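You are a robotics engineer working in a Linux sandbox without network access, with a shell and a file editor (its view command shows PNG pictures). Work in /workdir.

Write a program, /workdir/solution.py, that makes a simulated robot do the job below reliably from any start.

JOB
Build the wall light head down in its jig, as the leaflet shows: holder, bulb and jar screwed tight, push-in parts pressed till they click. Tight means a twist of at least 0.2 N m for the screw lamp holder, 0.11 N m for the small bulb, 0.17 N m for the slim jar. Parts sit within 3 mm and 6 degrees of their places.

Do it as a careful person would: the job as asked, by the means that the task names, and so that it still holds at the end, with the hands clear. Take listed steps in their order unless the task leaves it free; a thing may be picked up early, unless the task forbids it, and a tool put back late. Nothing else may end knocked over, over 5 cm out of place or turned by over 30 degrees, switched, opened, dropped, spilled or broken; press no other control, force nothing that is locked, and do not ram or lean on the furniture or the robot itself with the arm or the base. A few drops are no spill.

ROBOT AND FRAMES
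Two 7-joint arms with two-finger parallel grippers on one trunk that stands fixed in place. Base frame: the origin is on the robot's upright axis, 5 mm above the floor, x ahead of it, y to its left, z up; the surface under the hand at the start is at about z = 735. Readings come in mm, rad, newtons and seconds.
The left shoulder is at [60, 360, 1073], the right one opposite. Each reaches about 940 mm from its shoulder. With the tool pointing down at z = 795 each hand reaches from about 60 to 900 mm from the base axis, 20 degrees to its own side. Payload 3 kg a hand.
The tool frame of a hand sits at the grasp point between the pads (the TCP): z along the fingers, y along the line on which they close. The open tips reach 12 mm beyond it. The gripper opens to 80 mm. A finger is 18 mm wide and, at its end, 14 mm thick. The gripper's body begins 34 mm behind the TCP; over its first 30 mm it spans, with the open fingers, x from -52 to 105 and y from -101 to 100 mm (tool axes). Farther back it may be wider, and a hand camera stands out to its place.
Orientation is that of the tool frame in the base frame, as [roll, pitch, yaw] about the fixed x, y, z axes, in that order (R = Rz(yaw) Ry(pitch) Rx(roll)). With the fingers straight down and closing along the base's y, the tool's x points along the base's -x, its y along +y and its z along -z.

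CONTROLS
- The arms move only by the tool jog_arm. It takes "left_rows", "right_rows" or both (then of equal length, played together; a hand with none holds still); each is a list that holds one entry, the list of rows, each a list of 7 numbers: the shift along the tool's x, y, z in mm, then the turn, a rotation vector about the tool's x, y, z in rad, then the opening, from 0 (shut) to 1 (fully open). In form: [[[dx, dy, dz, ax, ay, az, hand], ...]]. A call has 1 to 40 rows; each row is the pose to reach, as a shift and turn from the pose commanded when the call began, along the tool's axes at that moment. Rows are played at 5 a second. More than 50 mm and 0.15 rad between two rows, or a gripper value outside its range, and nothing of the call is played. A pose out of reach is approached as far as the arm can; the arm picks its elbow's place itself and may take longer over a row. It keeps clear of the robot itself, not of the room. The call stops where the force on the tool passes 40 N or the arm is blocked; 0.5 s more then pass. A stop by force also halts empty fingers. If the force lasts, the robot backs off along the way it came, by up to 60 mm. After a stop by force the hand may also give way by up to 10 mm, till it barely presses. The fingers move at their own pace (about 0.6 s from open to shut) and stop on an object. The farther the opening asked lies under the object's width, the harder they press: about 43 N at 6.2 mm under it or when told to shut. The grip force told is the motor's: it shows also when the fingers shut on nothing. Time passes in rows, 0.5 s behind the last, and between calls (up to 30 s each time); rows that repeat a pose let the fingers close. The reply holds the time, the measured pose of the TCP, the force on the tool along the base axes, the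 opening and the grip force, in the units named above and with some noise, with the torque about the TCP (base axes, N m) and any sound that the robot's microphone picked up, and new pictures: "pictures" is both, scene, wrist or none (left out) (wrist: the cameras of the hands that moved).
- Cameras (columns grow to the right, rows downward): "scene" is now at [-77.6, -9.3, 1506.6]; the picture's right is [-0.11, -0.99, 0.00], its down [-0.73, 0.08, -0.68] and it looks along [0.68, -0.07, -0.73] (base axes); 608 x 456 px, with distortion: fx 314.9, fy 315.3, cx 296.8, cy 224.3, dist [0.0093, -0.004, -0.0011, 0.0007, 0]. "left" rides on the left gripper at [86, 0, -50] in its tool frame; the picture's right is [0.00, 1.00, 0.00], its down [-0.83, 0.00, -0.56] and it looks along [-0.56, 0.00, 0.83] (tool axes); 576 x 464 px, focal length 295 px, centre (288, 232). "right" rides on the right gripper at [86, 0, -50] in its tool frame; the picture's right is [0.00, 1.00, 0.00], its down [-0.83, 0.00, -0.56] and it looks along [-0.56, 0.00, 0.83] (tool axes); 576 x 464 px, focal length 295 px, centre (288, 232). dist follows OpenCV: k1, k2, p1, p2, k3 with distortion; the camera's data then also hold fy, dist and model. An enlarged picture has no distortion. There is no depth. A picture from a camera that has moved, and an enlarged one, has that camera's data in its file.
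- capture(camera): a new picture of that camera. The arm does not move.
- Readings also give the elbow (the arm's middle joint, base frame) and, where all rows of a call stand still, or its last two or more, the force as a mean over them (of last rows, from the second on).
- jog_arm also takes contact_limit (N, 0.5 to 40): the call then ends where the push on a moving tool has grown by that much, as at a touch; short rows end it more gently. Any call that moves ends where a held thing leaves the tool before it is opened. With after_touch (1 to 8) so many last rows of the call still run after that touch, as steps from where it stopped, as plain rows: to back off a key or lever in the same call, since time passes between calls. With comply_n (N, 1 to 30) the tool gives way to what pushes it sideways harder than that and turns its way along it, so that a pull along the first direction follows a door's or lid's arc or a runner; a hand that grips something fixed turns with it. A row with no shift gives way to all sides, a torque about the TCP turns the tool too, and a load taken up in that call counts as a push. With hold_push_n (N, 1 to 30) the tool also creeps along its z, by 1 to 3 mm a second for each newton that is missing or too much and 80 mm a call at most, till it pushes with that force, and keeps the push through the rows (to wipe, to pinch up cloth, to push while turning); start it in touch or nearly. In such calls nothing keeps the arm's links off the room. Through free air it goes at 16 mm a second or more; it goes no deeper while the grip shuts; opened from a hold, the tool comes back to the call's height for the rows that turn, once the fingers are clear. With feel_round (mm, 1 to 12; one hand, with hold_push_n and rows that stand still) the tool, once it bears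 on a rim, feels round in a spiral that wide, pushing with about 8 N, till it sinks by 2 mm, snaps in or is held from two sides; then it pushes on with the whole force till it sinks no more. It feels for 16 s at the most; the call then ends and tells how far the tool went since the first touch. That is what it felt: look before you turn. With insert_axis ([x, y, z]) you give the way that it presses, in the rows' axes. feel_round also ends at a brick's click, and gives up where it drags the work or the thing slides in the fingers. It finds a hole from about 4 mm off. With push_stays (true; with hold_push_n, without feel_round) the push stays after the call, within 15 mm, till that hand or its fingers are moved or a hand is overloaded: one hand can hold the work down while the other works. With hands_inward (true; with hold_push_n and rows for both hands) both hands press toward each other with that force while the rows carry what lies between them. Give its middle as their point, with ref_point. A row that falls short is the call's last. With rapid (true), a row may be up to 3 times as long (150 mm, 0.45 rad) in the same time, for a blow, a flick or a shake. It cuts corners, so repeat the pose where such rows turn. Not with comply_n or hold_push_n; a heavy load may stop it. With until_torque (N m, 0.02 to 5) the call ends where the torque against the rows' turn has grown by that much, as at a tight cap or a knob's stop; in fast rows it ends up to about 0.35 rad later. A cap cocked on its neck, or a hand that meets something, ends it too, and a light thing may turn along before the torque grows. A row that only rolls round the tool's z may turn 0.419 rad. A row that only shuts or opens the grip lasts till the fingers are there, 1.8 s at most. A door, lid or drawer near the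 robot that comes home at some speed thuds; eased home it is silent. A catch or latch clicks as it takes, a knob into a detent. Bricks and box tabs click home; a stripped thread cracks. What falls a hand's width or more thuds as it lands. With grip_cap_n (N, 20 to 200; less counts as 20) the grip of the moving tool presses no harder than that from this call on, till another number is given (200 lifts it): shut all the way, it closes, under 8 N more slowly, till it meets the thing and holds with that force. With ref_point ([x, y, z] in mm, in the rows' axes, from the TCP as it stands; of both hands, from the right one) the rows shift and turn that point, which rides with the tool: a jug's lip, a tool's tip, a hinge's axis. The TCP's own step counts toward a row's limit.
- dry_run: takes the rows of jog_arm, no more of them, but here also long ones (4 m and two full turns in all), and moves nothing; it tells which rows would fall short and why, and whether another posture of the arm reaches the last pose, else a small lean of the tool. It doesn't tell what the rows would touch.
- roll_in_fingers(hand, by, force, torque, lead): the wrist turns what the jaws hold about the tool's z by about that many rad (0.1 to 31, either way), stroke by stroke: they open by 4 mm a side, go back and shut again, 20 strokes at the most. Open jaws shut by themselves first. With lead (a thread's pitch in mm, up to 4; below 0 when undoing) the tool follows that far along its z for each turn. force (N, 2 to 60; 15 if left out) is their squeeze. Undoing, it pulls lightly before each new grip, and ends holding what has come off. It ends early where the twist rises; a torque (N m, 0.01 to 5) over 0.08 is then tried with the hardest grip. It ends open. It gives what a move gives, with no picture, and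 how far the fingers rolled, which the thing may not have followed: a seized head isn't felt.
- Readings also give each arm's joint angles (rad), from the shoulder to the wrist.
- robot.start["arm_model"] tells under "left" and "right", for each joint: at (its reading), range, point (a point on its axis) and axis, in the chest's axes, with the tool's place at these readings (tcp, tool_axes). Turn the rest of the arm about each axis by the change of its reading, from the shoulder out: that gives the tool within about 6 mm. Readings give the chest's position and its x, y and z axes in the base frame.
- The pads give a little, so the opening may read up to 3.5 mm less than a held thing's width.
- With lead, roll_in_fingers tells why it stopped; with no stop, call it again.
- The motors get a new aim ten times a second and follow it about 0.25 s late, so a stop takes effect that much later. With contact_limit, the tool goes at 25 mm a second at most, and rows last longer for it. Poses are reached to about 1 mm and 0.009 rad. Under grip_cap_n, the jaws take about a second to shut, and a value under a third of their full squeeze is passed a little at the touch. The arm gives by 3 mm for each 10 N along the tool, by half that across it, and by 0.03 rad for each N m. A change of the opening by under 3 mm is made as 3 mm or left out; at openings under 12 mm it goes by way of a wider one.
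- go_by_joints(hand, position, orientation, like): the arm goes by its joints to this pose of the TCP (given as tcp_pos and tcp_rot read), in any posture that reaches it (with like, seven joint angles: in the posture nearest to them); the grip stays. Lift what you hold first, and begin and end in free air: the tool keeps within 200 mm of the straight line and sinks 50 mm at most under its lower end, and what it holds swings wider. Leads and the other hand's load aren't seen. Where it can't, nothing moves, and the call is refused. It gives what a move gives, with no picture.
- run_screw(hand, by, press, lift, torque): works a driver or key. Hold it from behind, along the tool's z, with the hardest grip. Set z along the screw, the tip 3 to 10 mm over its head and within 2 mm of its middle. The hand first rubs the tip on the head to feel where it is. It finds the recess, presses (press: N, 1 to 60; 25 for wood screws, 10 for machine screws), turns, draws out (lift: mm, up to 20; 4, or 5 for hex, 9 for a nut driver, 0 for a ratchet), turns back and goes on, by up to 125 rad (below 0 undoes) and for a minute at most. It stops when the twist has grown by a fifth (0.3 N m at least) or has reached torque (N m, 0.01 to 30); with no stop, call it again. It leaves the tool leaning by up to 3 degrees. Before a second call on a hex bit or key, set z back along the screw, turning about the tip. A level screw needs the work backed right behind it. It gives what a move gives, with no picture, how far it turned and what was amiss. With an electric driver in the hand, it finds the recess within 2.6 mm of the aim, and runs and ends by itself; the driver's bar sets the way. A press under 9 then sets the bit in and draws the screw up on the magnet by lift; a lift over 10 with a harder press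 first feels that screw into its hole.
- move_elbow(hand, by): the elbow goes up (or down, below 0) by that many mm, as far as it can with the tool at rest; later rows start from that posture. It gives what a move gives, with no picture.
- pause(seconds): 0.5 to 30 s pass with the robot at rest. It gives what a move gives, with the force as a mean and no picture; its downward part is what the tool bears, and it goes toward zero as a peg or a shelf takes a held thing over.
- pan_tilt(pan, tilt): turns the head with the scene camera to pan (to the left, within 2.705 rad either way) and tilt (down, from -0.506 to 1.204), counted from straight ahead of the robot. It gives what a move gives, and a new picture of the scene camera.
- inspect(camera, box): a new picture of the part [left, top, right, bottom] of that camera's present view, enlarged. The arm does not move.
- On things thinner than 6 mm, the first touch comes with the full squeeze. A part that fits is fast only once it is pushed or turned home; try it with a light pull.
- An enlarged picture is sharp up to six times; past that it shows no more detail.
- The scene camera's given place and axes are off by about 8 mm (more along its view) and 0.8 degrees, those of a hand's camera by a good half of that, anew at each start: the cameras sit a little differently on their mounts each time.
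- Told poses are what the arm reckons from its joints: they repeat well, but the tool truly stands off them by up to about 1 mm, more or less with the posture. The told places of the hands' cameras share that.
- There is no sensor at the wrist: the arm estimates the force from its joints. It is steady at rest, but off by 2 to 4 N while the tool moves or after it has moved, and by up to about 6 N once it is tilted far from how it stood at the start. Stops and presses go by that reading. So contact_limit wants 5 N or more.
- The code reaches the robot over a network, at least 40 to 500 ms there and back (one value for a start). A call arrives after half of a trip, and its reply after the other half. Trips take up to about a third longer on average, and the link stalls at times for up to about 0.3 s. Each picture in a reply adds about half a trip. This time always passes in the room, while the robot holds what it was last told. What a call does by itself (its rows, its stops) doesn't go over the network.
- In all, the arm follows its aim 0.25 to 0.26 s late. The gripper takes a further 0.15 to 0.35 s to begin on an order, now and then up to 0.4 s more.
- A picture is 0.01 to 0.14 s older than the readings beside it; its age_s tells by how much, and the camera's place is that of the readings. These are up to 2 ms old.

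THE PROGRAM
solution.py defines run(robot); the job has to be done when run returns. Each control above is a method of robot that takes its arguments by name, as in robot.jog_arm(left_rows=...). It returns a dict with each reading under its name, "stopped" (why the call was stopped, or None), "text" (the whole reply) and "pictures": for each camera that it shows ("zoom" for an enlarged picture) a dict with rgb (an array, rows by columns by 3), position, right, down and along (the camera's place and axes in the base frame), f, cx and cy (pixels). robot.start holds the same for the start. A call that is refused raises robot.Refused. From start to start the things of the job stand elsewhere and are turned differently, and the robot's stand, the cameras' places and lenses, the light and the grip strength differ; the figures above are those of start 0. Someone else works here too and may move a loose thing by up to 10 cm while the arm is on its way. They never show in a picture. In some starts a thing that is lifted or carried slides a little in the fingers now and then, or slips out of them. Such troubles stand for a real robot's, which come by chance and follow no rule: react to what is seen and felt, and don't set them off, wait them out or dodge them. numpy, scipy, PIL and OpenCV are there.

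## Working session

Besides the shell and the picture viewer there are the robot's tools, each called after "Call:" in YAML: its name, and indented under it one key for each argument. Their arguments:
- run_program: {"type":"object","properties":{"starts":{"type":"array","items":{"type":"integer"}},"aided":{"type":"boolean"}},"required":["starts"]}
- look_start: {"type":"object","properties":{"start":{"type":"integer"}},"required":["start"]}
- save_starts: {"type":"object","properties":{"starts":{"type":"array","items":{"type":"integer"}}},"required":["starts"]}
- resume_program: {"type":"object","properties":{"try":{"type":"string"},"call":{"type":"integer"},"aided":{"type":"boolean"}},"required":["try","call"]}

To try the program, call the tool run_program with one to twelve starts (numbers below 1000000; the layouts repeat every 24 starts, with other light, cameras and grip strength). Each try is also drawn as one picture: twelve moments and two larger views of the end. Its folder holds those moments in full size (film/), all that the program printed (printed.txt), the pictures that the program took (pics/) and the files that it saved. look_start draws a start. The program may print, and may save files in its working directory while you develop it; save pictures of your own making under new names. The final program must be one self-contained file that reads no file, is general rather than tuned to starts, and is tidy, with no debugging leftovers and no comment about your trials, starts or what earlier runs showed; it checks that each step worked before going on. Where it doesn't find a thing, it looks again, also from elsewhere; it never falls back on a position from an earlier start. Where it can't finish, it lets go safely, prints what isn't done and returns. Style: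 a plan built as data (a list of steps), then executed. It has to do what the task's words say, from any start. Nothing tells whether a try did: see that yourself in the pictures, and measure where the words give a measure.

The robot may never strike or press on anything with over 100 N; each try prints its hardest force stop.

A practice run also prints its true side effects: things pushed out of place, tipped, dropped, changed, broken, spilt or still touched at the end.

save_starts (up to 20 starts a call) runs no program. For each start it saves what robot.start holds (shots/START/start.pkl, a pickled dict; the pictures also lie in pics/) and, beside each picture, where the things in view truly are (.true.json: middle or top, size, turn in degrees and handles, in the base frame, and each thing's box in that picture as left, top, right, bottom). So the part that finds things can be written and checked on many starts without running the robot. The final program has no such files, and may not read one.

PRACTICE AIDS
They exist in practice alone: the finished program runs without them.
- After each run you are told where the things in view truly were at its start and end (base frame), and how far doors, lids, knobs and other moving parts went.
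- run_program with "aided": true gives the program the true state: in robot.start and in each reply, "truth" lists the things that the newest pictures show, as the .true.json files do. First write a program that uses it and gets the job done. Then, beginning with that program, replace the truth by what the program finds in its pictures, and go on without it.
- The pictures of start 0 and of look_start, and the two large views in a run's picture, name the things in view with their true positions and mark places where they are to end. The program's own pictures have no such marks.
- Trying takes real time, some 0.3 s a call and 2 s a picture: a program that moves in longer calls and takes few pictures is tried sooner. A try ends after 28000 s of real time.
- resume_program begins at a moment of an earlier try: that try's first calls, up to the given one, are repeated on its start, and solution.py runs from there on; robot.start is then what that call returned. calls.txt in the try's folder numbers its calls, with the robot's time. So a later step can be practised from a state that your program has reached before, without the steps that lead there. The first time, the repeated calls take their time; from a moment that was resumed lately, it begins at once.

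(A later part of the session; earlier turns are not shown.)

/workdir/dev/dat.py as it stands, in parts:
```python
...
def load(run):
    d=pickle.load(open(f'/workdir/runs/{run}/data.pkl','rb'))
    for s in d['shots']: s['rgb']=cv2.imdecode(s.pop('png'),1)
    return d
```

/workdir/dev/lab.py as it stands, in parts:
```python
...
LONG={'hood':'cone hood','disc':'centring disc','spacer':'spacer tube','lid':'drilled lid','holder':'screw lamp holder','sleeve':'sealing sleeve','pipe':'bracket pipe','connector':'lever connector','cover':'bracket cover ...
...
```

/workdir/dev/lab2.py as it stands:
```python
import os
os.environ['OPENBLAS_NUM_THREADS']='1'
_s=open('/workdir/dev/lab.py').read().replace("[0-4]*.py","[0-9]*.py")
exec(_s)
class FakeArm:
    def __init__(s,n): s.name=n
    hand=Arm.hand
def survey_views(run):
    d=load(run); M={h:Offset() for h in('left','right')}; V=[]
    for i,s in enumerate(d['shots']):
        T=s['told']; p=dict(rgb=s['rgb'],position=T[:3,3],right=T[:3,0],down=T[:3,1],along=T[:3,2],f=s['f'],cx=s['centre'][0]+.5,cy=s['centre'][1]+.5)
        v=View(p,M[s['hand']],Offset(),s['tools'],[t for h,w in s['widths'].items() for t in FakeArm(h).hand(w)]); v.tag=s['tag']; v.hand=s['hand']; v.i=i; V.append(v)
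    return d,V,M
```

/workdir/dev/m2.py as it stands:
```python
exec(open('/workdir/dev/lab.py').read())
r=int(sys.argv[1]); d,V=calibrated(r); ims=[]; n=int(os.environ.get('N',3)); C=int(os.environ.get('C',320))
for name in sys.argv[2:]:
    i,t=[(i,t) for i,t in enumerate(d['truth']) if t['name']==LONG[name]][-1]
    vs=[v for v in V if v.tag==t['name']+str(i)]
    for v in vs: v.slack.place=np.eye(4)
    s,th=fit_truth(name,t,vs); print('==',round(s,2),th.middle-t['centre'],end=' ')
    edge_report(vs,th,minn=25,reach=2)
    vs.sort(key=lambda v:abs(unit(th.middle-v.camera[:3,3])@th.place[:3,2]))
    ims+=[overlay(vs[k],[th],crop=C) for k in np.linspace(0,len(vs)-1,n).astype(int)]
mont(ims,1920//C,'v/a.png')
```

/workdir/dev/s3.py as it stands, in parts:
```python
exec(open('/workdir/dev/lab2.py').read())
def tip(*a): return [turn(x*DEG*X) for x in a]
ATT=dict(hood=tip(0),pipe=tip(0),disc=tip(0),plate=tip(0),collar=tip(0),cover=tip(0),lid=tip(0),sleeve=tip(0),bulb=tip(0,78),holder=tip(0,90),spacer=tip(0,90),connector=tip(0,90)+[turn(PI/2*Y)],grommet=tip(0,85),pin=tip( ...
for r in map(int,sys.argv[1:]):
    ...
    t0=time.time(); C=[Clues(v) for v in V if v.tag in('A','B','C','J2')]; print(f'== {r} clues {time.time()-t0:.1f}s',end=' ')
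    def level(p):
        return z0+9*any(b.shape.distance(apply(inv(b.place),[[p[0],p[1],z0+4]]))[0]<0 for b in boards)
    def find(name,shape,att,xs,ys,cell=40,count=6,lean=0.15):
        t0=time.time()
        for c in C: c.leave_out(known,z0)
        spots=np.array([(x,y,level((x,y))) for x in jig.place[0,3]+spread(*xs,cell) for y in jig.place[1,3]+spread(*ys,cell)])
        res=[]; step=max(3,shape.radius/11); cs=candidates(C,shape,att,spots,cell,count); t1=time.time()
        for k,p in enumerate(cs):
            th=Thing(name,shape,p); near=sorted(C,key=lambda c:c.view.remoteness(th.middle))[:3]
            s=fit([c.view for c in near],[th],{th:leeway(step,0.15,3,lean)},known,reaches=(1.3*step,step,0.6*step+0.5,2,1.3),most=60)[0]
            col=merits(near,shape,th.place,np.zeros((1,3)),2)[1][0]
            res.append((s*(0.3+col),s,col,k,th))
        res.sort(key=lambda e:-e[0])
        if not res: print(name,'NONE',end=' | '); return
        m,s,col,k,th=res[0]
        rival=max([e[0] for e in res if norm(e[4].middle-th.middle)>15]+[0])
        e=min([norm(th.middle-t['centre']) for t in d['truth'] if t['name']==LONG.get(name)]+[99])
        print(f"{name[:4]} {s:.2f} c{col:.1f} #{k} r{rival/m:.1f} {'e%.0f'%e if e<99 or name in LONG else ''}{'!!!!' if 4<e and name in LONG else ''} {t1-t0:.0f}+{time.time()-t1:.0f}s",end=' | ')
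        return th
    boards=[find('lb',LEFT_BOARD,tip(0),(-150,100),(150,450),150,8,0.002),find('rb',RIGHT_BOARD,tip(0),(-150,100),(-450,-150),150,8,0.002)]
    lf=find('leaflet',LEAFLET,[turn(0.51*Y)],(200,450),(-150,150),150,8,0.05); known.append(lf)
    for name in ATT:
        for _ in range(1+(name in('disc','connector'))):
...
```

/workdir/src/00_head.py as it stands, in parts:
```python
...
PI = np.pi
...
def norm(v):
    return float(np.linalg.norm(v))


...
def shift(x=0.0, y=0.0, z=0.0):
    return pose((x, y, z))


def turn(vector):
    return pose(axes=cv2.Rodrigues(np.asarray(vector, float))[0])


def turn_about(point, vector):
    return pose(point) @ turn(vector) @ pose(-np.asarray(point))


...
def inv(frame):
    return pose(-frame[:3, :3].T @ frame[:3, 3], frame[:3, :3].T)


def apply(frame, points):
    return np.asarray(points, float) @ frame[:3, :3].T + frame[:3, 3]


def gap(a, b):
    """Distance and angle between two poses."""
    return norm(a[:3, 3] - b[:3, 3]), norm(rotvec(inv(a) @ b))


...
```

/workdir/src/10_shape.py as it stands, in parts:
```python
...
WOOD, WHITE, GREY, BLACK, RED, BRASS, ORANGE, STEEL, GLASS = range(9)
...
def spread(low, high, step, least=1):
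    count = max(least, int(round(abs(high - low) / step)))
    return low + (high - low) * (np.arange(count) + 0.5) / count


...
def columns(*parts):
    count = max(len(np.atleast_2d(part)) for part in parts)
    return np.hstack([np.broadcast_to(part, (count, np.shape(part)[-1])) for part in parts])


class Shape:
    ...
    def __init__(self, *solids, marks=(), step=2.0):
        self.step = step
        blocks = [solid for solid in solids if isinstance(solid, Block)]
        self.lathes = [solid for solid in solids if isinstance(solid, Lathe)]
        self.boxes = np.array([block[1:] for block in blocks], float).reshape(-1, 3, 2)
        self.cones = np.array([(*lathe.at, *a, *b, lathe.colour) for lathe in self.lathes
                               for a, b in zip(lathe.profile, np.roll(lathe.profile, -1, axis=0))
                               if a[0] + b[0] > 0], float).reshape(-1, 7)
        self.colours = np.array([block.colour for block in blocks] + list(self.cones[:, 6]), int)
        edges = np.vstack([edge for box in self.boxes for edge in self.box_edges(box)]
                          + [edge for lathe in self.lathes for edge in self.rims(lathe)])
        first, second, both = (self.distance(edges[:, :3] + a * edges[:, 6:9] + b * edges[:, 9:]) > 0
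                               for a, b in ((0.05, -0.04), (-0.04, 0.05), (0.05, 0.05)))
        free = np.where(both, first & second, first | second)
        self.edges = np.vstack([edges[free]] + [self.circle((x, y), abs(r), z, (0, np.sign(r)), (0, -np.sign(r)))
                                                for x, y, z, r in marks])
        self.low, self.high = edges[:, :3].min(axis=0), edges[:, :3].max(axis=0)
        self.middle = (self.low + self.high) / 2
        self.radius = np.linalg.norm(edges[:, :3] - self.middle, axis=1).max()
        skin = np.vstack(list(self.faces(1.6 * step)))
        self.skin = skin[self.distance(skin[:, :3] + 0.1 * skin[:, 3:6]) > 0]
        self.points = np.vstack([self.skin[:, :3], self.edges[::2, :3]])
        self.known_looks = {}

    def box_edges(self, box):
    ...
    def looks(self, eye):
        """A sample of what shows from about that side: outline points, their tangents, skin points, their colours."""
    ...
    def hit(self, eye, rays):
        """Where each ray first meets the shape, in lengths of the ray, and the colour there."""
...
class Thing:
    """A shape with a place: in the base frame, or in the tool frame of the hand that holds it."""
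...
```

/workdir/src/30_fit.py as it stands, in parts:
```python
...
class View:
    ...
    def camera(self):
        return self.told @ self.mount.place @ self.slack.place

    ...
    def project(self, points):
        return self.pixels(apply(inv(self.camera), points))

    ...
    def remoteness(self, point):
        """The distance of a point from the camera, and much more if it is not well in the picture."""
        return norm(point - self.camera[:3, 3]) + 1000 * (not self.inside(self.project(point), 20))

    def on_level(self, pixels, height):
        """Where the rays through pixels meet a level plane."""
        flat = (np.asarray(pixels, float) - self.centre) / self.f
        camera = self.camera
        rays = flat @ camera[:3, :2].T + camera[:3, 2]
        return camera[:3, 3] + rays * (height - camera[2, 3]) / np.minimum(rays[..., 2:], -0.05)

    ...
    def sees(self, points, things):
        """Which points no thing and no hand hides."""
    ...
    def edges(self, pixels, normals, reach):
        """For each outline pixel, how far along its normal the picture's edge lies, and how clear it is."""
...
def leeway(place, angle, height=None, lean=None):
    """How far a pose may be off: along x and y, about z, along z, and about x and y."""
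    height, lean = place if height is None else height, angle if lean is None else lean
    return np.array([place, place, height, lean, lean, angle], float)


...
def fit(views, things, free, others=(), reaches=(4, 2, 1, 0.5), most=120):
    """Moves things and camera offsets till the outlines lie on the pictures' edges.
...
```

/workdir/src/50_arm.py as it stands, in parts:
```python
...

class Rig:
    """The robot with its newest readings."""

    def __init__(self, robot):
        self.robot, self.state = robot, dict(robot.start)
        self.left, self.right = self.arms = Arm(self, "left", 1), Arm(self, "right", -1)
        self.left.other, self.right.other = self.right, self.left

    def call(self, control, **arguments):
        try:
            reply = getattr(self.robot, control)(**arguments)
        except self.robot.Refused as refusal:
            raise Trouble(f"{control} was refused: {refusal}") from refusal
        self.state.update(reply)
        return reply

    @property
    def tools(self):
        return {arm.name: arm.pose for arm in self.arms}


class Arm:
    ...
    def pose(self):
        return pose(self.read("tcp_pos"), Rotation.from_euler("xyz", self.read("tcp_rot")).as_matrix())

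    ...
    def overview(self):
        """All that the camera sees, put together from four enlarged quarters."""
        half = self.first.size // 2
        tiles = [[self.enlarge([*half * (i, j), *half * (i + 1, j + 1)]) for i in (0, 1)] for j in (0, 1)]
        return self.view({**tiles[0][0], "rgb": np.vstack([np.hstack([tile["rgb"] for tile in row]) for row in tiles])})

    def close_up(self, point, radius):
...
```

View /workdir/v/a.png

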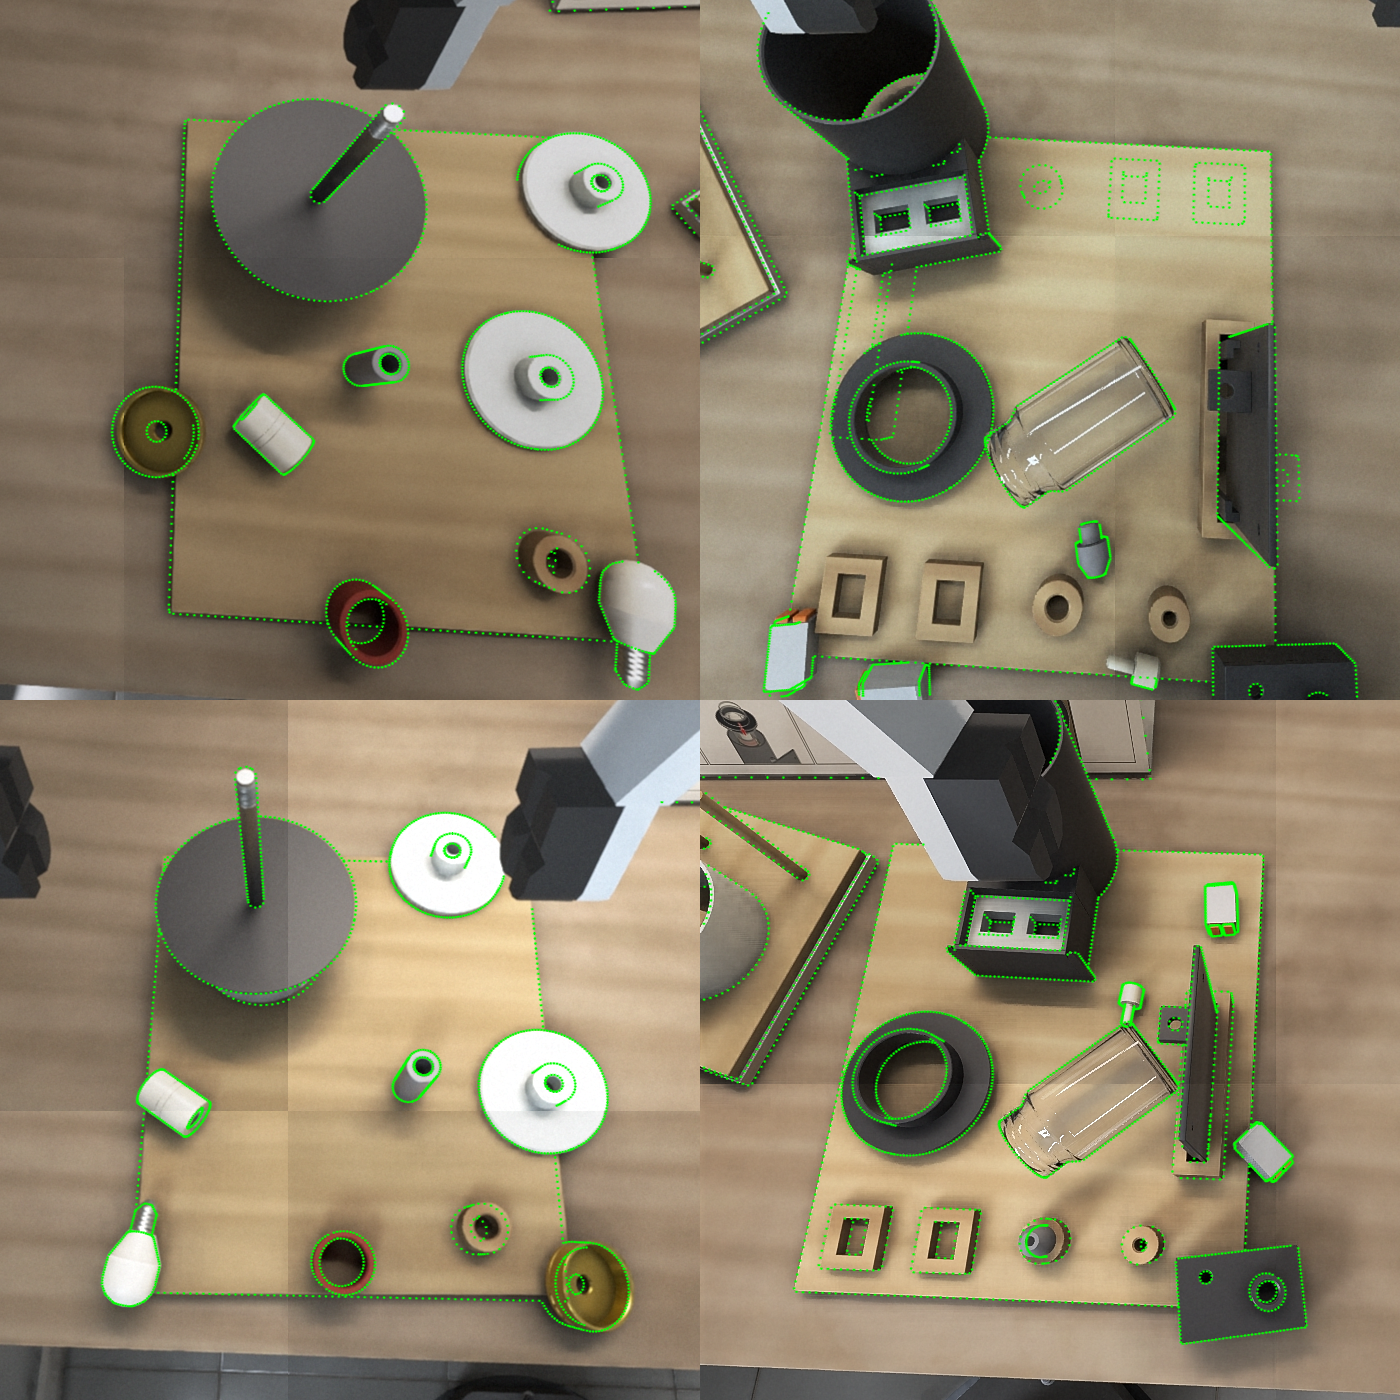

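```bash
cd /workdir && cat > src/35_search.py <<'E'


# ---------------------------------------------------------------- searching pictures for a shape

BEARINGS = 8


def ramp(value, zero, one):
    return np.clip((value - zero) / (one - zero), 0, 1)


def square(size):
    return np.ones((int(size) | 1,) * 2, np.uint8)


class Clues:
    """How well each spot of an overview suits each colour and each direction of edge."""

    def __init__(self, view):
        self.view = view
        red, green, blue = cv2.split(np.log(cv2.GaussianBlur(view.rgb.astype(np.float32), (0, 0), 1.3) + 8))
        tones = cv2.merge([green, red - green, green - blue])[::2, ::2]
        warm = tones[(tones[..., 1] > 0.04) & (tones[..., 2] > 0.08)]
        light, redness, yellowness = cv2.split(tones - np.median(warm[::7] if len(warm) else tones[0], axis=0))
        plain = ramp(redness + yellowness, -0.09, -0.19)
        colours = {WHITE: ramp(redness + yellowness, -0.05, -0.15) * ramp(light, -0.7, -0.2), STEEL: plain,
                   GREY: plain * ramp(light, 0.55, 0.3),
                   BLACK: np.maximum(plain * ramp(light, 0.25, 0), ramp(light, -1, -1.4)),
                   RED: ramp(redness - yellowness, 0.25, 0.45), BRASS: ramp(yellowness - redness, 0.14, 0.24),
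                   ORANGE: ramp(np.minimum(redness, yellowness), 0.08, 0.2)}
        colours[WOOD] = colours[GLASS] = 1 - np.max(list(colours.values()), axis=0)
        self.colours = np.array([255 * colours[key] for key in sorted(colours)], np.uint8)
        slopes = [cv2.Sobel(tone, -1, 1, 0) + 1j * cv2.Sobel(tone, -1, 0, 1) for tone in (red, green, blue)]
        squared = sum(slope ** 2 for slope in slopes)
        power = np.abs(squared) + 1e-9
        strength = power ** 2 / (power ** 2 + max(14 * np.median(power[::4, ::4]), 0.02) ** 2)
        self.edges = {0: [np.uint8(255 * strength * ramp(np.real(squared * np.exp(-2j * PI * k / BEARINGS)) / power,
                                                         0.65, 0.88)) for k in range(BEARINGS)]}
        self.table = self.free = self.table_top()

    def table_top(self):
        """The hull of the largest patch of wood."""
        wood = cv2.erode(np.uint8(self.colours[WOOD, ::4, ::4] > 200), square(5))
        patches = cv2.findContours(wood, cv2.RETR_EXTERNAL, cv2.CHAIN_APPROX_SIMPLE)[0]
        top = np.zeros_like(wood)
        for patch in sorted(patches, key=cv2.contourArea)[-1:]:
            cv2.fillConvexPoly(top, cv2.convexHull(patch), 1)
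        return cv2.dilate(top, square(7))[None]

    def near_edges(self, level):
        """For each direction, the strongest edge round each spot, in a picture shrunk by 2 ** level."""
        if level not in self.edges:
            size = 2 ** level
            self.edges[level] = np.array([cv2.blur(cv2.dilate(cv2.blur(edges, (3, 3)), square(1.5 * size)),
                                                   (size + 1, size + 1))[::size, ::size] for edges in self.edges[0]])
        return self.edges[level]

    def leave_out(self, things, height):
        """Marks the spots that known things or the hands cover."""
        grid = np.stack(np.meshgrid(*(np.arange(0, side, 8) for side in self.view.size)), axis=-1)
        free = self.view.sees(self.view.on_level(grid.reshape(-1, 2), height), things).reshape(grid.shape[:2])
        self.free = cv2.erode(np.uint8(free), square(3), borderValue=0)[None]

    def read(self, maps, layers, pixels):
        scale = round(self.view.size[0] / maps.shape[2])
        column = np.clip((pixels[..., 0] / scale + 0.5).astype(int), 0, maps.shape[2] - 1)
        row = np.clip((pixels[..., 1] / scale + 0.5).astype(int), 0, maps.shape[1] - 1)
        return maps[layers, row, column]

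    def tally(self, shape, place, shifts, tolerance):
        """For each shift of a shape: outline found, outline in sight, colour found, colour in sight."""
        view = self.view
        local = inv(view.camera) @ place
        outline, tangents, skin, colours = shape.looks(inv(local)[:3, 3])
        shifts = (shifts @ view.camera[:3, :3]).astype(np.float32)[:, None]
        run = view.pixels(apply(local, outline + tangents)) - view.pixels(apply(local, outline))
        bearings = np.round(np.arctan2(run[:, 0], -run[:, 1]) / PI * BEARINGS).astype(int) % BEARINGS
        level = int(np.clip(np.round(np.log2(1.3 * tolerance * view.f / max(local[2, 3], 50))), 1, 5))
        sums = []
        for points, maps, layers in ((outline, self.near_edges(level), bearings), (skin, self.colours, colours)):
            pixels = view.pixels(apply(local, points).astype(np.float32) + shifts)
            free = self.read(self.free, 0, pixels)
            sums += [(self.read(maps, layers, pixels) * free).mean(axis=1) / 255, free.mean(axis=1)]
        return np.array(sums)

    def overlap(self, thing):
        """The area where a thing's colours show within its silhouette, and that of both taken together."""
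        view, shape = self.view, thing.shape
        local = inv(view.camera) @ thing.place
        grain = max(apply(local, shape.middle)[2], 50) / view.f
        corners = view.pixels(apply(local, shape.points[::5]))
        low, high = np.clip([corners.min(axis=0) - 10 / grain, corners.max(axis=0) + 10 / grain], 0, view.size)
        step = max(2, shape.radius / grain / 35)
        grid = np.stack(np.meshgrid(*(np.arange(a, b + 1, step) for a, b in zip(low, high))), axis=-1)
        rays = columns((grid.reshape(-1, 2) - view.centre) / view.f, [1]) @ local[:3, :3]
        depth, colour = (part.reshape(grid.shape[:2]) for part in shape.hit(inv(local)[:3, 3], rays))
        inside, free = np.isfinite(depth), self.read(self.free, 0, grid) > 0
        halo = (cv2.dilate(np.uint8(inside), square(20 / grain / step)) > 0) & ~inside
        shown = self.read(self.colours, np.where(inside, colour, shape.colour), grid) / 255
        spilt = (shown * self.read(self.table, 0, grid))[halo & free].sum()
        return np.array([shown[inside & free].sum(), (inside & free).sum() + 0.5 * spilt + 1]) * step ** 2


def resting(shape, attitude):
    """The pose of a shape that lies on the origin in the given attitude."""
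    middle = apply(attitude, shape.middle)
    return pose((-middle[0], -middle[1], -apply(attitude, shape.points)[:, 2].min()), attitude)


def nearest(clues, point):
    return sorted(clues, key=lambda clue: clue.view.remoteness(point))[:3]


def candidates(clues, shape, attitudes, grounds, cell, step, count=8):
    """The poses in which a shape suits the pictures best, on square cells of ground."""
    ticks = spread(-cell / 2, cell / 2, step)
    shifts = np.array(list(itertools.product(ticks, ticks, [0])))
    around = grounds[:, None, :3, 3] + shifts * (1 + shape.radius / cell) + min(shape.high - shape.low) / 2 * Z
    shown, seen = 0, 0
    for clue in clues:
        pixels = clue.view.project(around)
        free = clue.read(clue.free, 0, pixels)
        shown = shown + clue.read(clue.colours, shape.colour, pixels) / 255 * free * clue.read(clue.table, 0, pixels)
        seen = seen + free
    places = []
    for attitude in attitudes:
        same_all_round = not len(shape.boxes) and abs(attitude[2, 2]) > 0.99
        rest = resting(shape, attitude)
        places += [turn(yaw * Z) @ rest for yaw in spread(0, 2 * PI, 7 if same_all_round else 1.6 * step / shape.radius)]
    found = []
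    for ground in grounds[(shown > 0.5 * seen + 0.2).sum(axis=1) > 2]:
        near = nearest(clues, ground[:3, 3])
        for place in ground @ np.array(places):
            outline, outline_seen, colour, colour_seen = sum(clue.tally(shape, place, shifts, 0.7 * step) for clue in near)
            merit = outline / (outline_seen + 0.3) * (0.3 + colour / (colour_seen + 0.3))
            found.append((merit.max(), pose(shifts[merit.argmax()]) @ place))
    best = []
    for _, place in sorted(found, key=lambda entry: -entry[0])[:400]:
        apart = [gap(place @ pose(shape.middle), other @ pose(shape.middle)) for other in best]
        if len(best) < count and all(distance > 3 * step or angle > 0.5 for distance, angle in apart):
            best.append(place)
    return best


def search(clues, shape, attitudes, grounds, cell, known, lean):
    """The likeliest pose of a shape, and its merit from 0 to 1."""
    step = max(3.0, shape.radius / 11)

    def judged(place, reach):
        thing = Thing("guess", shape, place)
        near = nearest(clues, thing.middle)
        share, = fit([clue.view for clue in near], [thing], {thing: leeway(step, 0.15, 4, lean)}, known,
                     reaches=np.geomspace(reach, 1.3, 5))
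        if shape.colour in (WOOD, GLASS):
            return share, thing.place
        common, whole = sum(clue.overlap(thing) for clue in near)
        return share ** 0.6 * (common / whole) ** 1.5, thing.place

    tried = [judged(place, 1.3 * step) for place in candidates(clues, shape, attitudes, grounds, cell, step)]
    if not tried:
        return 0.0, None
    chance = np.random.default_rng(0)
    for half_turns in (0, 0, 0, 1, 1, 0, 0, 0):
        place = max(tried, key=lambda entry: entry[0])[1]
        nudge = chance.normal(size=6) * leeway(0.4 * step, 0.06, 2, lean / 2)
        change = turn_about(apply(place, shape.skin[:, :3].mean(axis=0)), nudge[3:] * (not half_turns) + half_turns * PI * Z)
        tried.append(judged(pose(nudge[:3]) @ change @ place, 1.3 * step))
    return max(tried, key=lambda entry: entry[0])
E
python3 - <<'E'
s=open('/workdir/src/10_shape.py').read()
s=s.replace('''        self.known_looks = {}
''','''        self.colour = np.bincount(self.skin[:, 6].astype(int)).argmax()
        self.known_looks = {}
''')
open('/workdir/src/10_shape.py','w').write(s)
s=open('/workdir/src/50_arm.py').read()
s=s.replace('''        return self.view({**tiles[0][0], "rgb": np.vstack([np.hstack([tile["rgb"] for tile in row]) for row in tiles])})
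''','''        upper, lower = (joined(left["rgb"], right["rgb"], 1) for left, right in tiles)
        return self.view({**tiles[0][0], "rgb": joined(upper, lower, 0)})
''')
s=s.replace('''class Rig:''','''def joined(first, second, axis):
    """Two pictures side by side, with the brighter one dimmed to match at the seam."""
    gain = np.median((np.take(first, -1, axis) + 1.0) / (np.take(second, 0, axis) + 1.0), axis=0)
    return np.concatenate([first * np.minimum(1 / gain, 1), second * np.minimum(gain, 1)], axis=axis)


class Rig:''')
open('/workdir/src/50_arm.py','w').write(s)
s=open('/workdir/dev/lab2.py').read()
s=s.replace("        T=s['told'];","        a=s['rgb']; s['rgb']=joined(joined(a[:464,:576],a[:464,576:],1),joined(a[464:,:576],a[464:,576:],1),0)\n        T=s['told'];")
open('/workdir/dev/lab2.py','w').write(s)
s=open('/workdir/dev/s3.py').read()
a=s.index("    def level(p)"); b=s.index("    boards=[find")
s=s[:a]+'''    def find(name,shape,att,xs,ys,cell=40,count=6,lean=0.15):
        t0=time.time()
        for c in C: c.leave_out(known,z0)
        G=[]
        for x in jig.place[0,3]+spread(*xs,cell):
          for y in jig.place[1,3]+spread(*ys,cell):
            out,way=1e9,None
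            for b in boards:
                p=apply(inv(b.place),[x,y,0])[:2]; box=b.shape.boxes[0][:2]; o=np.r_[box[:,0]-p,p-box[:,1]]
                if o.max()<out: out=o.max(); way=b.place[:3,:3]@[-X,-Y,X,Y][o.argmax()]
            if out>-cell/2: G.append(shift(x,y,z0))
            if out<cell/2: G.append(shift(x,y,z0+9))
            if abs(out-shape.radius/3)<cell/2+shape.radius/2: G.append(shift(x,y,z0+6)@turn(min(0.4,7/shape.radius)*np.cross(Z,way)))
        m,p=search(C,shape,att,np.array(G),cell,known,lean)
        if p is None: print(name,'NONE',end=' | '); return
        th=Thing(name,shape,p)
        e=min([norm(th.middle-t['centre']) for t in d['truth'] if t['name']==LONG.get(name)]+[99])
        print(f"{name[:4]} {m:.2f}{' e%.0f'%e if name in LONG else ''}{'!!!!' if 4<e and name in LONG else ''}",end=' | ')
        return th
'''+s[b:]
s=s.replace("    print()\n","    print(int(time.time()-t0),'s')\n")
open('/workdir/dev/s3.py','w').write(s)
E
(python3 dev/s3.py 0 1 2 3 5 6 > /tmp/o1 2>&1 &  python3 dev/s3.py 4 7 8 9 10 11 > /tmp/o2 2>&1; wait); cat /tmp/o1 /tmp/o2
```

```text
== 0 clues 0.8s lb 0.34 | rb 0.43 | leaf 0.77 | hood 0.86 e2 | pipe 0.64 e2 | disc 0.82 e99!!!! | disc 0.77 e2 | plat 0.58 e2 | coll 0.69 e1 | cove 0.76 e2 | lid 0.52 e1 | slee 0.68 e2 | bulb 0.59 e1 | hold 0.76 e2 | spac 0.69 e2 | conn 0.58 e2 | conn 0.26 e2 | grom 0.61 | pin 0.68 | jar 0.24 e99!!!! | 76 s
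== 1 clues 0.5s lb 0.45 | rb 0.53 | leaf 0.75 | hood 0.83 e2 | pipe 0.61 e2 | disc 0.81 e1 | disc 0.82 e2 | plat 0.59 e99!!!! | coll 0.72 e2 | cove 0.73 e1 | lid 0.83 e1 | slee 0.75 e2 | bulb 0.69 e1 | hold 0.87 e1 | spac 0.60 e2 | conn 0.62 e1 | conn 0.59 e3 | grom 0.64 | pin 0.52 | jar 0.35 e77!!!! | 87 s
== 2 clues 0.5s lb 0.43 | rb 0.56 | leaf 0.80 | hood 0.84 e2 | pipe 0.60 e2 | disc 0.81 e2 | disc 0.73 e2 | plat 0.52 e19!!!! | coll 0.68 e1 | cove 0.69 e1 | lid 0.70 e1 | slee 0.75 e1 | bulb 0.70 e0 | hold 0.79 e1 | spac 0.57 e2 | conn 0.61 e2 | conn 0.55 e1 | grom 0.56 | pin 0.58 | jar 0.51 e2 | 100 s
== 3 clues 0.5s lb 0.45 | rb 0.48 | leaf 0.68 | hood 0.83 e2 | pipe 0.60 e2 | disc 0.79 e2 | disc 0.63 e1 | plat 0.76 e99!!!! | coll 0.70 e1 | cove 0.71 e2 | lid 0.79 e1 | slee 0.72 e1 | bulb 0.61 e1 | hold 0.67 e1 | spac 0.72 e2 | conn 0.53 e5!!!! | conn 0.48 e2 | grom 0.44 | pin 0.56 | jar 0.49 e3 | 103 s
== 5 clues 0.6s lb 0.39 | rb 0.42 | leaf 0.78 | hood 0.82 e3 | pipe 0.59 e3 | disc 0.80 e3 | disc 0.64 e2 | plat 0.64 e99!!!! | coll 0.60 e4 | cove 0.66 e3 | lid 0.75 e2 | slee 0.73 e2 | bulb 0.68 e2 | hold 0.74 e2 | spac 0.74 e3 | conn 0.65 e2 | conn 0.57 e3 | grom 0.60 | pin 0.68 | jar 0.63 e4 | 85 s
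== 6 clues 0.6s lb 0.42 | rb 0.60 | leaf 0.78 | hood 0.81 e2 | pipe 0.61 e2 | disc 0.81 e2 | disc 0.81 e3 | plat 0.61 e99!!!! | coll 0.73 e2 | cove 0.70 e1 | lid 0.65 e1 | slee 0.72 e2 | bulb 0.66 e2 | hold 0.71 e2 | spac 0.70 e1 | conn 0.65 e2 | conn 0.50 e2 | grom 0.52 | pin 0.76 | jar 0.61 e1 | 94 s
== 4 clues 0.8s lb 0.31 | rb 0.25 | leaf 0.78 | hood 0.83 e3 | pipe 0.56 e2 | disc 0.78 e2 | disc 0.72 e2 | plat 0.49 e99!!!! | coll 0.69 e1 | cove 0.70 e4!!!! | lid 0.57 e4!!!! | slee 0.63 e2 | bulb 0.68 e1 | hold 0.53 e4 | spac 0.53 e3 | conn 0.53 e6!!!! | conn 0.51 e1 | grom 0.66 | pin 0.49 | jar 0.62 e1 | 84 s
== 7 clues 0.5s lb 0.13 | rb 0.60 | leaf 0.69 | hood 0.70 e3 | pipe 0.57 e2 | disc 0.82 e2 | disc 0.79 e4 | plat 0.44 e99!!!! | coll 0.70 e1 | cove 0.74 e2 | lid 0.66 e2 | slee 0.71 e2 | bulb 0.63 e2 | hold 0.60 e1 | spac 0.62 e2 | conn 0.66 e2 | conn 0.36 e99!!!! | grom 0.67 | pin 0.55 | jar 0.71 e2 | 85 s
== 8 clues 0.4s lb 0.37 | rb 0.46 | leaf 0.80 | hood 0.75 e1 | pipe 0.61 e1 | disc 0.84 e0 | disc 0.81 e1 | plat 0.44 e99!!!! | coll 0.63 e1 | cove 0.68 e1 | lid 0.75 e1 | slee 0.75 e1 | bulb 0.75 e1 | hold 0.72 e1 | spac 0.70 e1 | conn 0.59 e1 | conn 0.53 e1 | grom 0.36 | pin 0.62 | jar 0.58 e1 | 79 s
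== 9 clues 0.5s lb 0.41 | rb 0.47 | leaf 0.68 | hood 0.84 e2 | pipe 0.61 e1 | disc 0.79 e2 | disc 0.86 e2 | plat 0.59 e2 | coll 0.64 e1 | cove 0.65 e3 | lid 0.78 e1 | slee 0.72 e1 | bulb 0.79 e1 | hold 0.69 e1 | spac 0.71 e1 | conn 0.52 e2 | conn 0.42 e4 | grom 0.36 | pin 0.56 | jar 0.42 e6!!!! | 75 s
== 10 clues 0.6s lb 0.30 | rb 0.51 | leaf 0.76 | hood 0.85 e2 | pipe 0.58 e1 | disc 0.85 e3 | disc 0.84 e2 | plat 0.45 e99!!!! | coll 0.74 e99!!!! | cove 0.68 e1 | lid 0.76 e4 | slee 0.72 e2 | bulb 0.71 e2 | hold 0.75 e2 | spac 0.68 e2 | conn 0.52 e2 | conn 0.52 e99!!!! | grom 0.54 | pin 0.26 | jar 0.36 e99!!!! | 101 s
== 11 clues 0.4s lb 0.36 | rb 0.56 | leaf 0.78 | hood 0.85 e1 | pipe 0.71 e1 | disc 0.78 e2 | disc 0.78 e1 | plat 0.59 e1 | coll 0.79 e99!!!! | cove 0.80 e2 | lid 0.56 e1 | slee 0.75 e2 | bulb 0.77 e1 | hold 0.76 e3 | spac 0.69 e2 | conn 0.53 e1 | conn 0.40 e1 | grom 0.66 | pin 0.59 | jar 0.65 e1 | 98 s
```

```bash
cd /workdir && python3 - <<'E'
import pickle,numpy as np
for r,n in ((0,'disc'),(1,'plate'),(3,'plate'),(5,'plate'),(10,'collar'),(10,'connector'),(7,'connector'),(0,'jar'),(1,'jar')):
    F=pickle.load(open(f'/workdir/runs/010_start{r}/found.pkl','rb'))
    print(r,n,[(p[:3,3]-F[0][1][:3,3]).round() for k,p in F if k==n],[(k,(p[:2,3]-F[0][1][:2,3]).round()) for k,p in F if k in('pipe','leaflet','hood')])
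s=open('/workdir/src/35_search.py').read()
s=s.replace('''        spilt = (shown * self.read(self.table, 0, grid))[halo & free].sum()
        return np.array([shown[inside & free].sum(), (inside & free).sum() + 0.5 * spilt + 1]) * step ** 2
''','''        spilt = 0 if shape.colour in (WOOD, GLASS) else (shown * self.read(self.table, 0, grid))[halo & free].sum()
        areas = np.array([shown[inside & free].sum(), (inside & free).sum() + 0.5 * spilt]) * (step * grain) ** 2
        return areas + (0, 0.1 * shape.radius ** 2)
''')
s=s.replace('''        if shape.colour in (WOOD, GLASS):
            return share, thing.place
''','')
open('/workdir/src/35_search.py','w').write(s)
E
(python3 dev/s3.py 0 1 2 > /tmp/o1 2>&1 &  python3 dev/s3.py 7 10 11 > /tmp/o2 2>&1; wait); cat /tmp/o1 /tmp/o2
```

```text
0 disc [array([ 97., 336.,   8.]), array([ 12., 188.,  10.])] [('leaflet', array([282., -20.])), ('hood', array([102., 335.])), ('pipe', array([ 170., -317.]))]
1 plate [array([-245.,  378.,   -4.])] [('leaflet', array([258.,  14.])), ('hood', array([ 50., 349.])), ('pipe', array([ 124., -244.]))]
3 plate [array([-270.,  493.,    5.])] [('leaflet', array([223.,  88.])), ('hood', array([ 34., 351.])), ('pipe', array([ 174., -230.]))]
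5 plate [array([-264., -481.,    3.])] [('leaflet', array([238., -53.])), ('hood', array([ 85., 342.])), ('pipe', array([  89., -230.]))]
10 collar [array([ 60., 364.,   5.])] [('leaflet', array([288., -38.])), ('hood', array([ 60., 358.])), ('pipe', array([ 171., -297.]))]
10 connector [array([-110., -365.,    9.]), array([-231.,  343.,   11.])] [('leaflet', array([288., -38.])), ('hood', array([ 60., 358.])), ('pipe', array([ 171., -297.]))]
7 connector [array([  41., -353.,   17.]), array([ 230., -287.,    9.])] [('leaflet', array([146., -84.])), ('hood', array([ 17., 420.])), ('pipe', array([  68., -232.]))]
0 jar [array([  45., -431.,   27.])] [('leaflet', array([282., -20.])), ('hood', array([102., 335.])), ('pipe', array([ 170., -317.]))]
1 jar [array([-179., -332.,   12.])] [('leaflet', array([258.,  14.])), ('hood', array([ 50., 349.])), ('pipe', array([ 124., -244.]))]
== 0 clues 0.7s lb 0.32 | rb 0.39 | leaf 0.56 | hood 0.76 e2 | pipe 0.58 e2 | disc 0.73 e2 | disc 0.71 e1 | plat 0.50 e2 | coll 0.64 e1 | cove 0.70 e2 | lid 0.48 e1 | slee 0.64 e2 | bulb 0.53 e1 | hold 0.72 e1 | spac 0.62 e2 | conn 0.53 e2 | conn 0.25 e2 | grom 0.58 | pin 0.61 | jar 0.33 e99!!!! | 79 s
== 1 clues 0.5s lb 0.40 | rb 0.41 | leaf 0.56 | hood 0.76 e2 | pipe 0.53 e2 | disc 0.78 e2 | disc 0.75 e1 | plat 0.43 e2 | coll 0.67 e2 | cove 0.67 e1 | lid 0.79 e1 | slee 0.69 e2 | bulb 0.62 e1 | hold 0.80 e1 | spac 0.51 e1 | conn 0.58 e1 | conn 0.55 e3 | grom 0.59 | pin 0.45 | jar 0.48 e77!!!! | 91 s
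== 2 clues 0.5s lb 0.34 | rb 0.40 | leaf 0.60 | hood 0.74 e2 | pipe 0.54 e2 | disc 0.77 e2 | disc 0.68 e2 | plat 0.46 e19!!!! | coll 0.64 e1 | cove 0.64 e1 | lid 0.66 e1 | slee 0.71 e1 | bulb 0.64 e0 | hold 0.75 e1 | spac 0.52 e2 | conn 0.52 e2 | conn 0.50 e1 | grom 0.52 | pin 0.43 | jar 0.40 e2 | 99 s
== 7 clues 0.9s lb 0.20 | rb 0.46 | leaf 0.55 | hood 0.64 e3 | pipe 0.50 e2 | disc 0.78 e2 | disc 0.74 e4 | plat 0.37 e99!!!! | coll 0.64 e1 | cove 0.67 e2 | lid 0.63 e2 | slee 0.65 e2 | bulb 0.49 e2 | hold 0.55 e1 | spac 0.55 e2 | conn 0.61 e2 | conn 0.25 e2 | grom 0.59 | pin 0.50 | jar 0.60 e2 | 91 s
== 10 clues 0.5s lb 0.27 | rb 0.42 | leaf 0.50 | hood 0.78 e2 | pipe 0.52 e1 | disc 0.80 e3 | disc 0.79 e2 | plat 0.34 e99!!!! | coll 0.58 e1 | cove 0.63 e1 | lid 0.71 e4 | slee 0.69 e2 | bulb 0.63 e2 | hold 0.69 e2 | spac 0.62 e2 | conn 0.47 e2 | conn 0.45 e99!!!! | grom 0.51 | pin 0.24 | jar 0.50 e99!!!! | 107 s
== 11 clues 0.5s lb 0.32 | rb 0.36 | leaf 0.60 | hood 0.76 e1 | pipe 0.65 e1 | disc 0.73 e2 | disc 0.74 e1 | plat 0.53 e20!!!! | coll 0.69 e1 | cove 0.75 e2 | lid 0.52 e1 | slee 0.71 e2 | bulb 0.70 e1 | hold 0.71 e2 | spac 0.63 e2 | conn 0.46 e1 | conn 0.37 e1 | grom 0.55 | pin 0.54 | jar 0.54 e1 | 92 s
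```

```bash
cd /workdir && N=5 C=384 python3 dev/m2.py 1 plate cover | cut -c1-1500
```

```text
== 0.58 [-0.04 -0.25  0.88] plate line *,29,68 n36: 0.00 -0.30 0.41 e0.09 | line *,9,63 n34: 0.00 -0.08 0.21 e0.13 | line -12,*,63 n42: -0.29 0.00 0.14 e0.12 | line 1.8,-36.5,* n28: -0.55 0.13 0.00 e0.04 | line 1.8,-46,* n26: -0.27 -0.44 0.00 e0.11 | line 1.8,46,* n35: -0.28 0.16 0.00 e0.08 | line 12,*,0 n30: 1.56 0.00 -0.46 e0.10 | line 12,*,100 n165: 0.19 0.00 -0.10 e0.09 | line 12,-50,* n121: 0.13 -0.01 0.00 e0.07 | line 12,50,* n78: 0.04 -0.07 0.00 e0.04 | line 4.9,36.5,* n35: 0.00 0.06 0.00 e0.08 | line 9,*,0 n73: -0.16 0.00 -0.22 e0.09 | line 9,*,100 n66: 0.02 0.00 -0.01 e0.01 | line 9,*,68 n31: -0.77 0.00 0.39 e0.13 | line 9,-46,* n29: -0.04 -0.02 0.00 e0.07 | line 9,-50,* n112: -0.11 0.08 0.00 e0.04 | line 9,50,* n105: 0.11 0.03 0.00 e0.04 | mark n47: -0.13 0.00 -0.81 0.07 e0.17
== 0.72 [-0.62  0.55  1.17] cover line *,-32,0 n36: 0.00 0.57 1.20 e1.53 | line *,-35,28.1 n99: 0.00 -0.06 -0.17 e0.02 | line *,-35,6 n66: 0.00 -0.86 -0.10 e0.69 | line *,32,0 n36: 0.00 -0.11 0.91 e0.03 | line *,35,28.1 n110: 0.00 -0.01 -0.06 e0.04 | line *,35,6 n66: 0.00 -0.00 -0.06 e0.03 | line -22,*,28.1 n70: -0.27 0.00 -0.31 e0.10 | line -22,*,6 n197: -0.10 0.00 -0.09 e0.07 | line -22,-35,* n44: -0.28 0.06 0.00 e0.09 | line 22,*,28.1 n231: 0.09 0.00 0.16 e0.05 | line 22,*,6 n35: 0.13 0.00 -0.03 e0.04 | line 22,35,* n44: 0.17 -0.11 0.00 e0.13 | mark n80: 0.21 0.00 -0.32 0.11 e0.07 | rim@0,-14 r6.1 z28.1 n36: -0.23 -0.15 e0.57 | rim@0,-14 r6.1 z39.2 n59: -0.13 0.14 e0.25 | rim@0,-14 r9.4 z28.1 n99: -0.00 -0.00 e0.15 | rim@0,-14 r9.4 z40 n133: -0.48 0.22 e0.32 | side@0,-14 r9.4 z28.1 n82: 0.07 0.00 e0.16
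```

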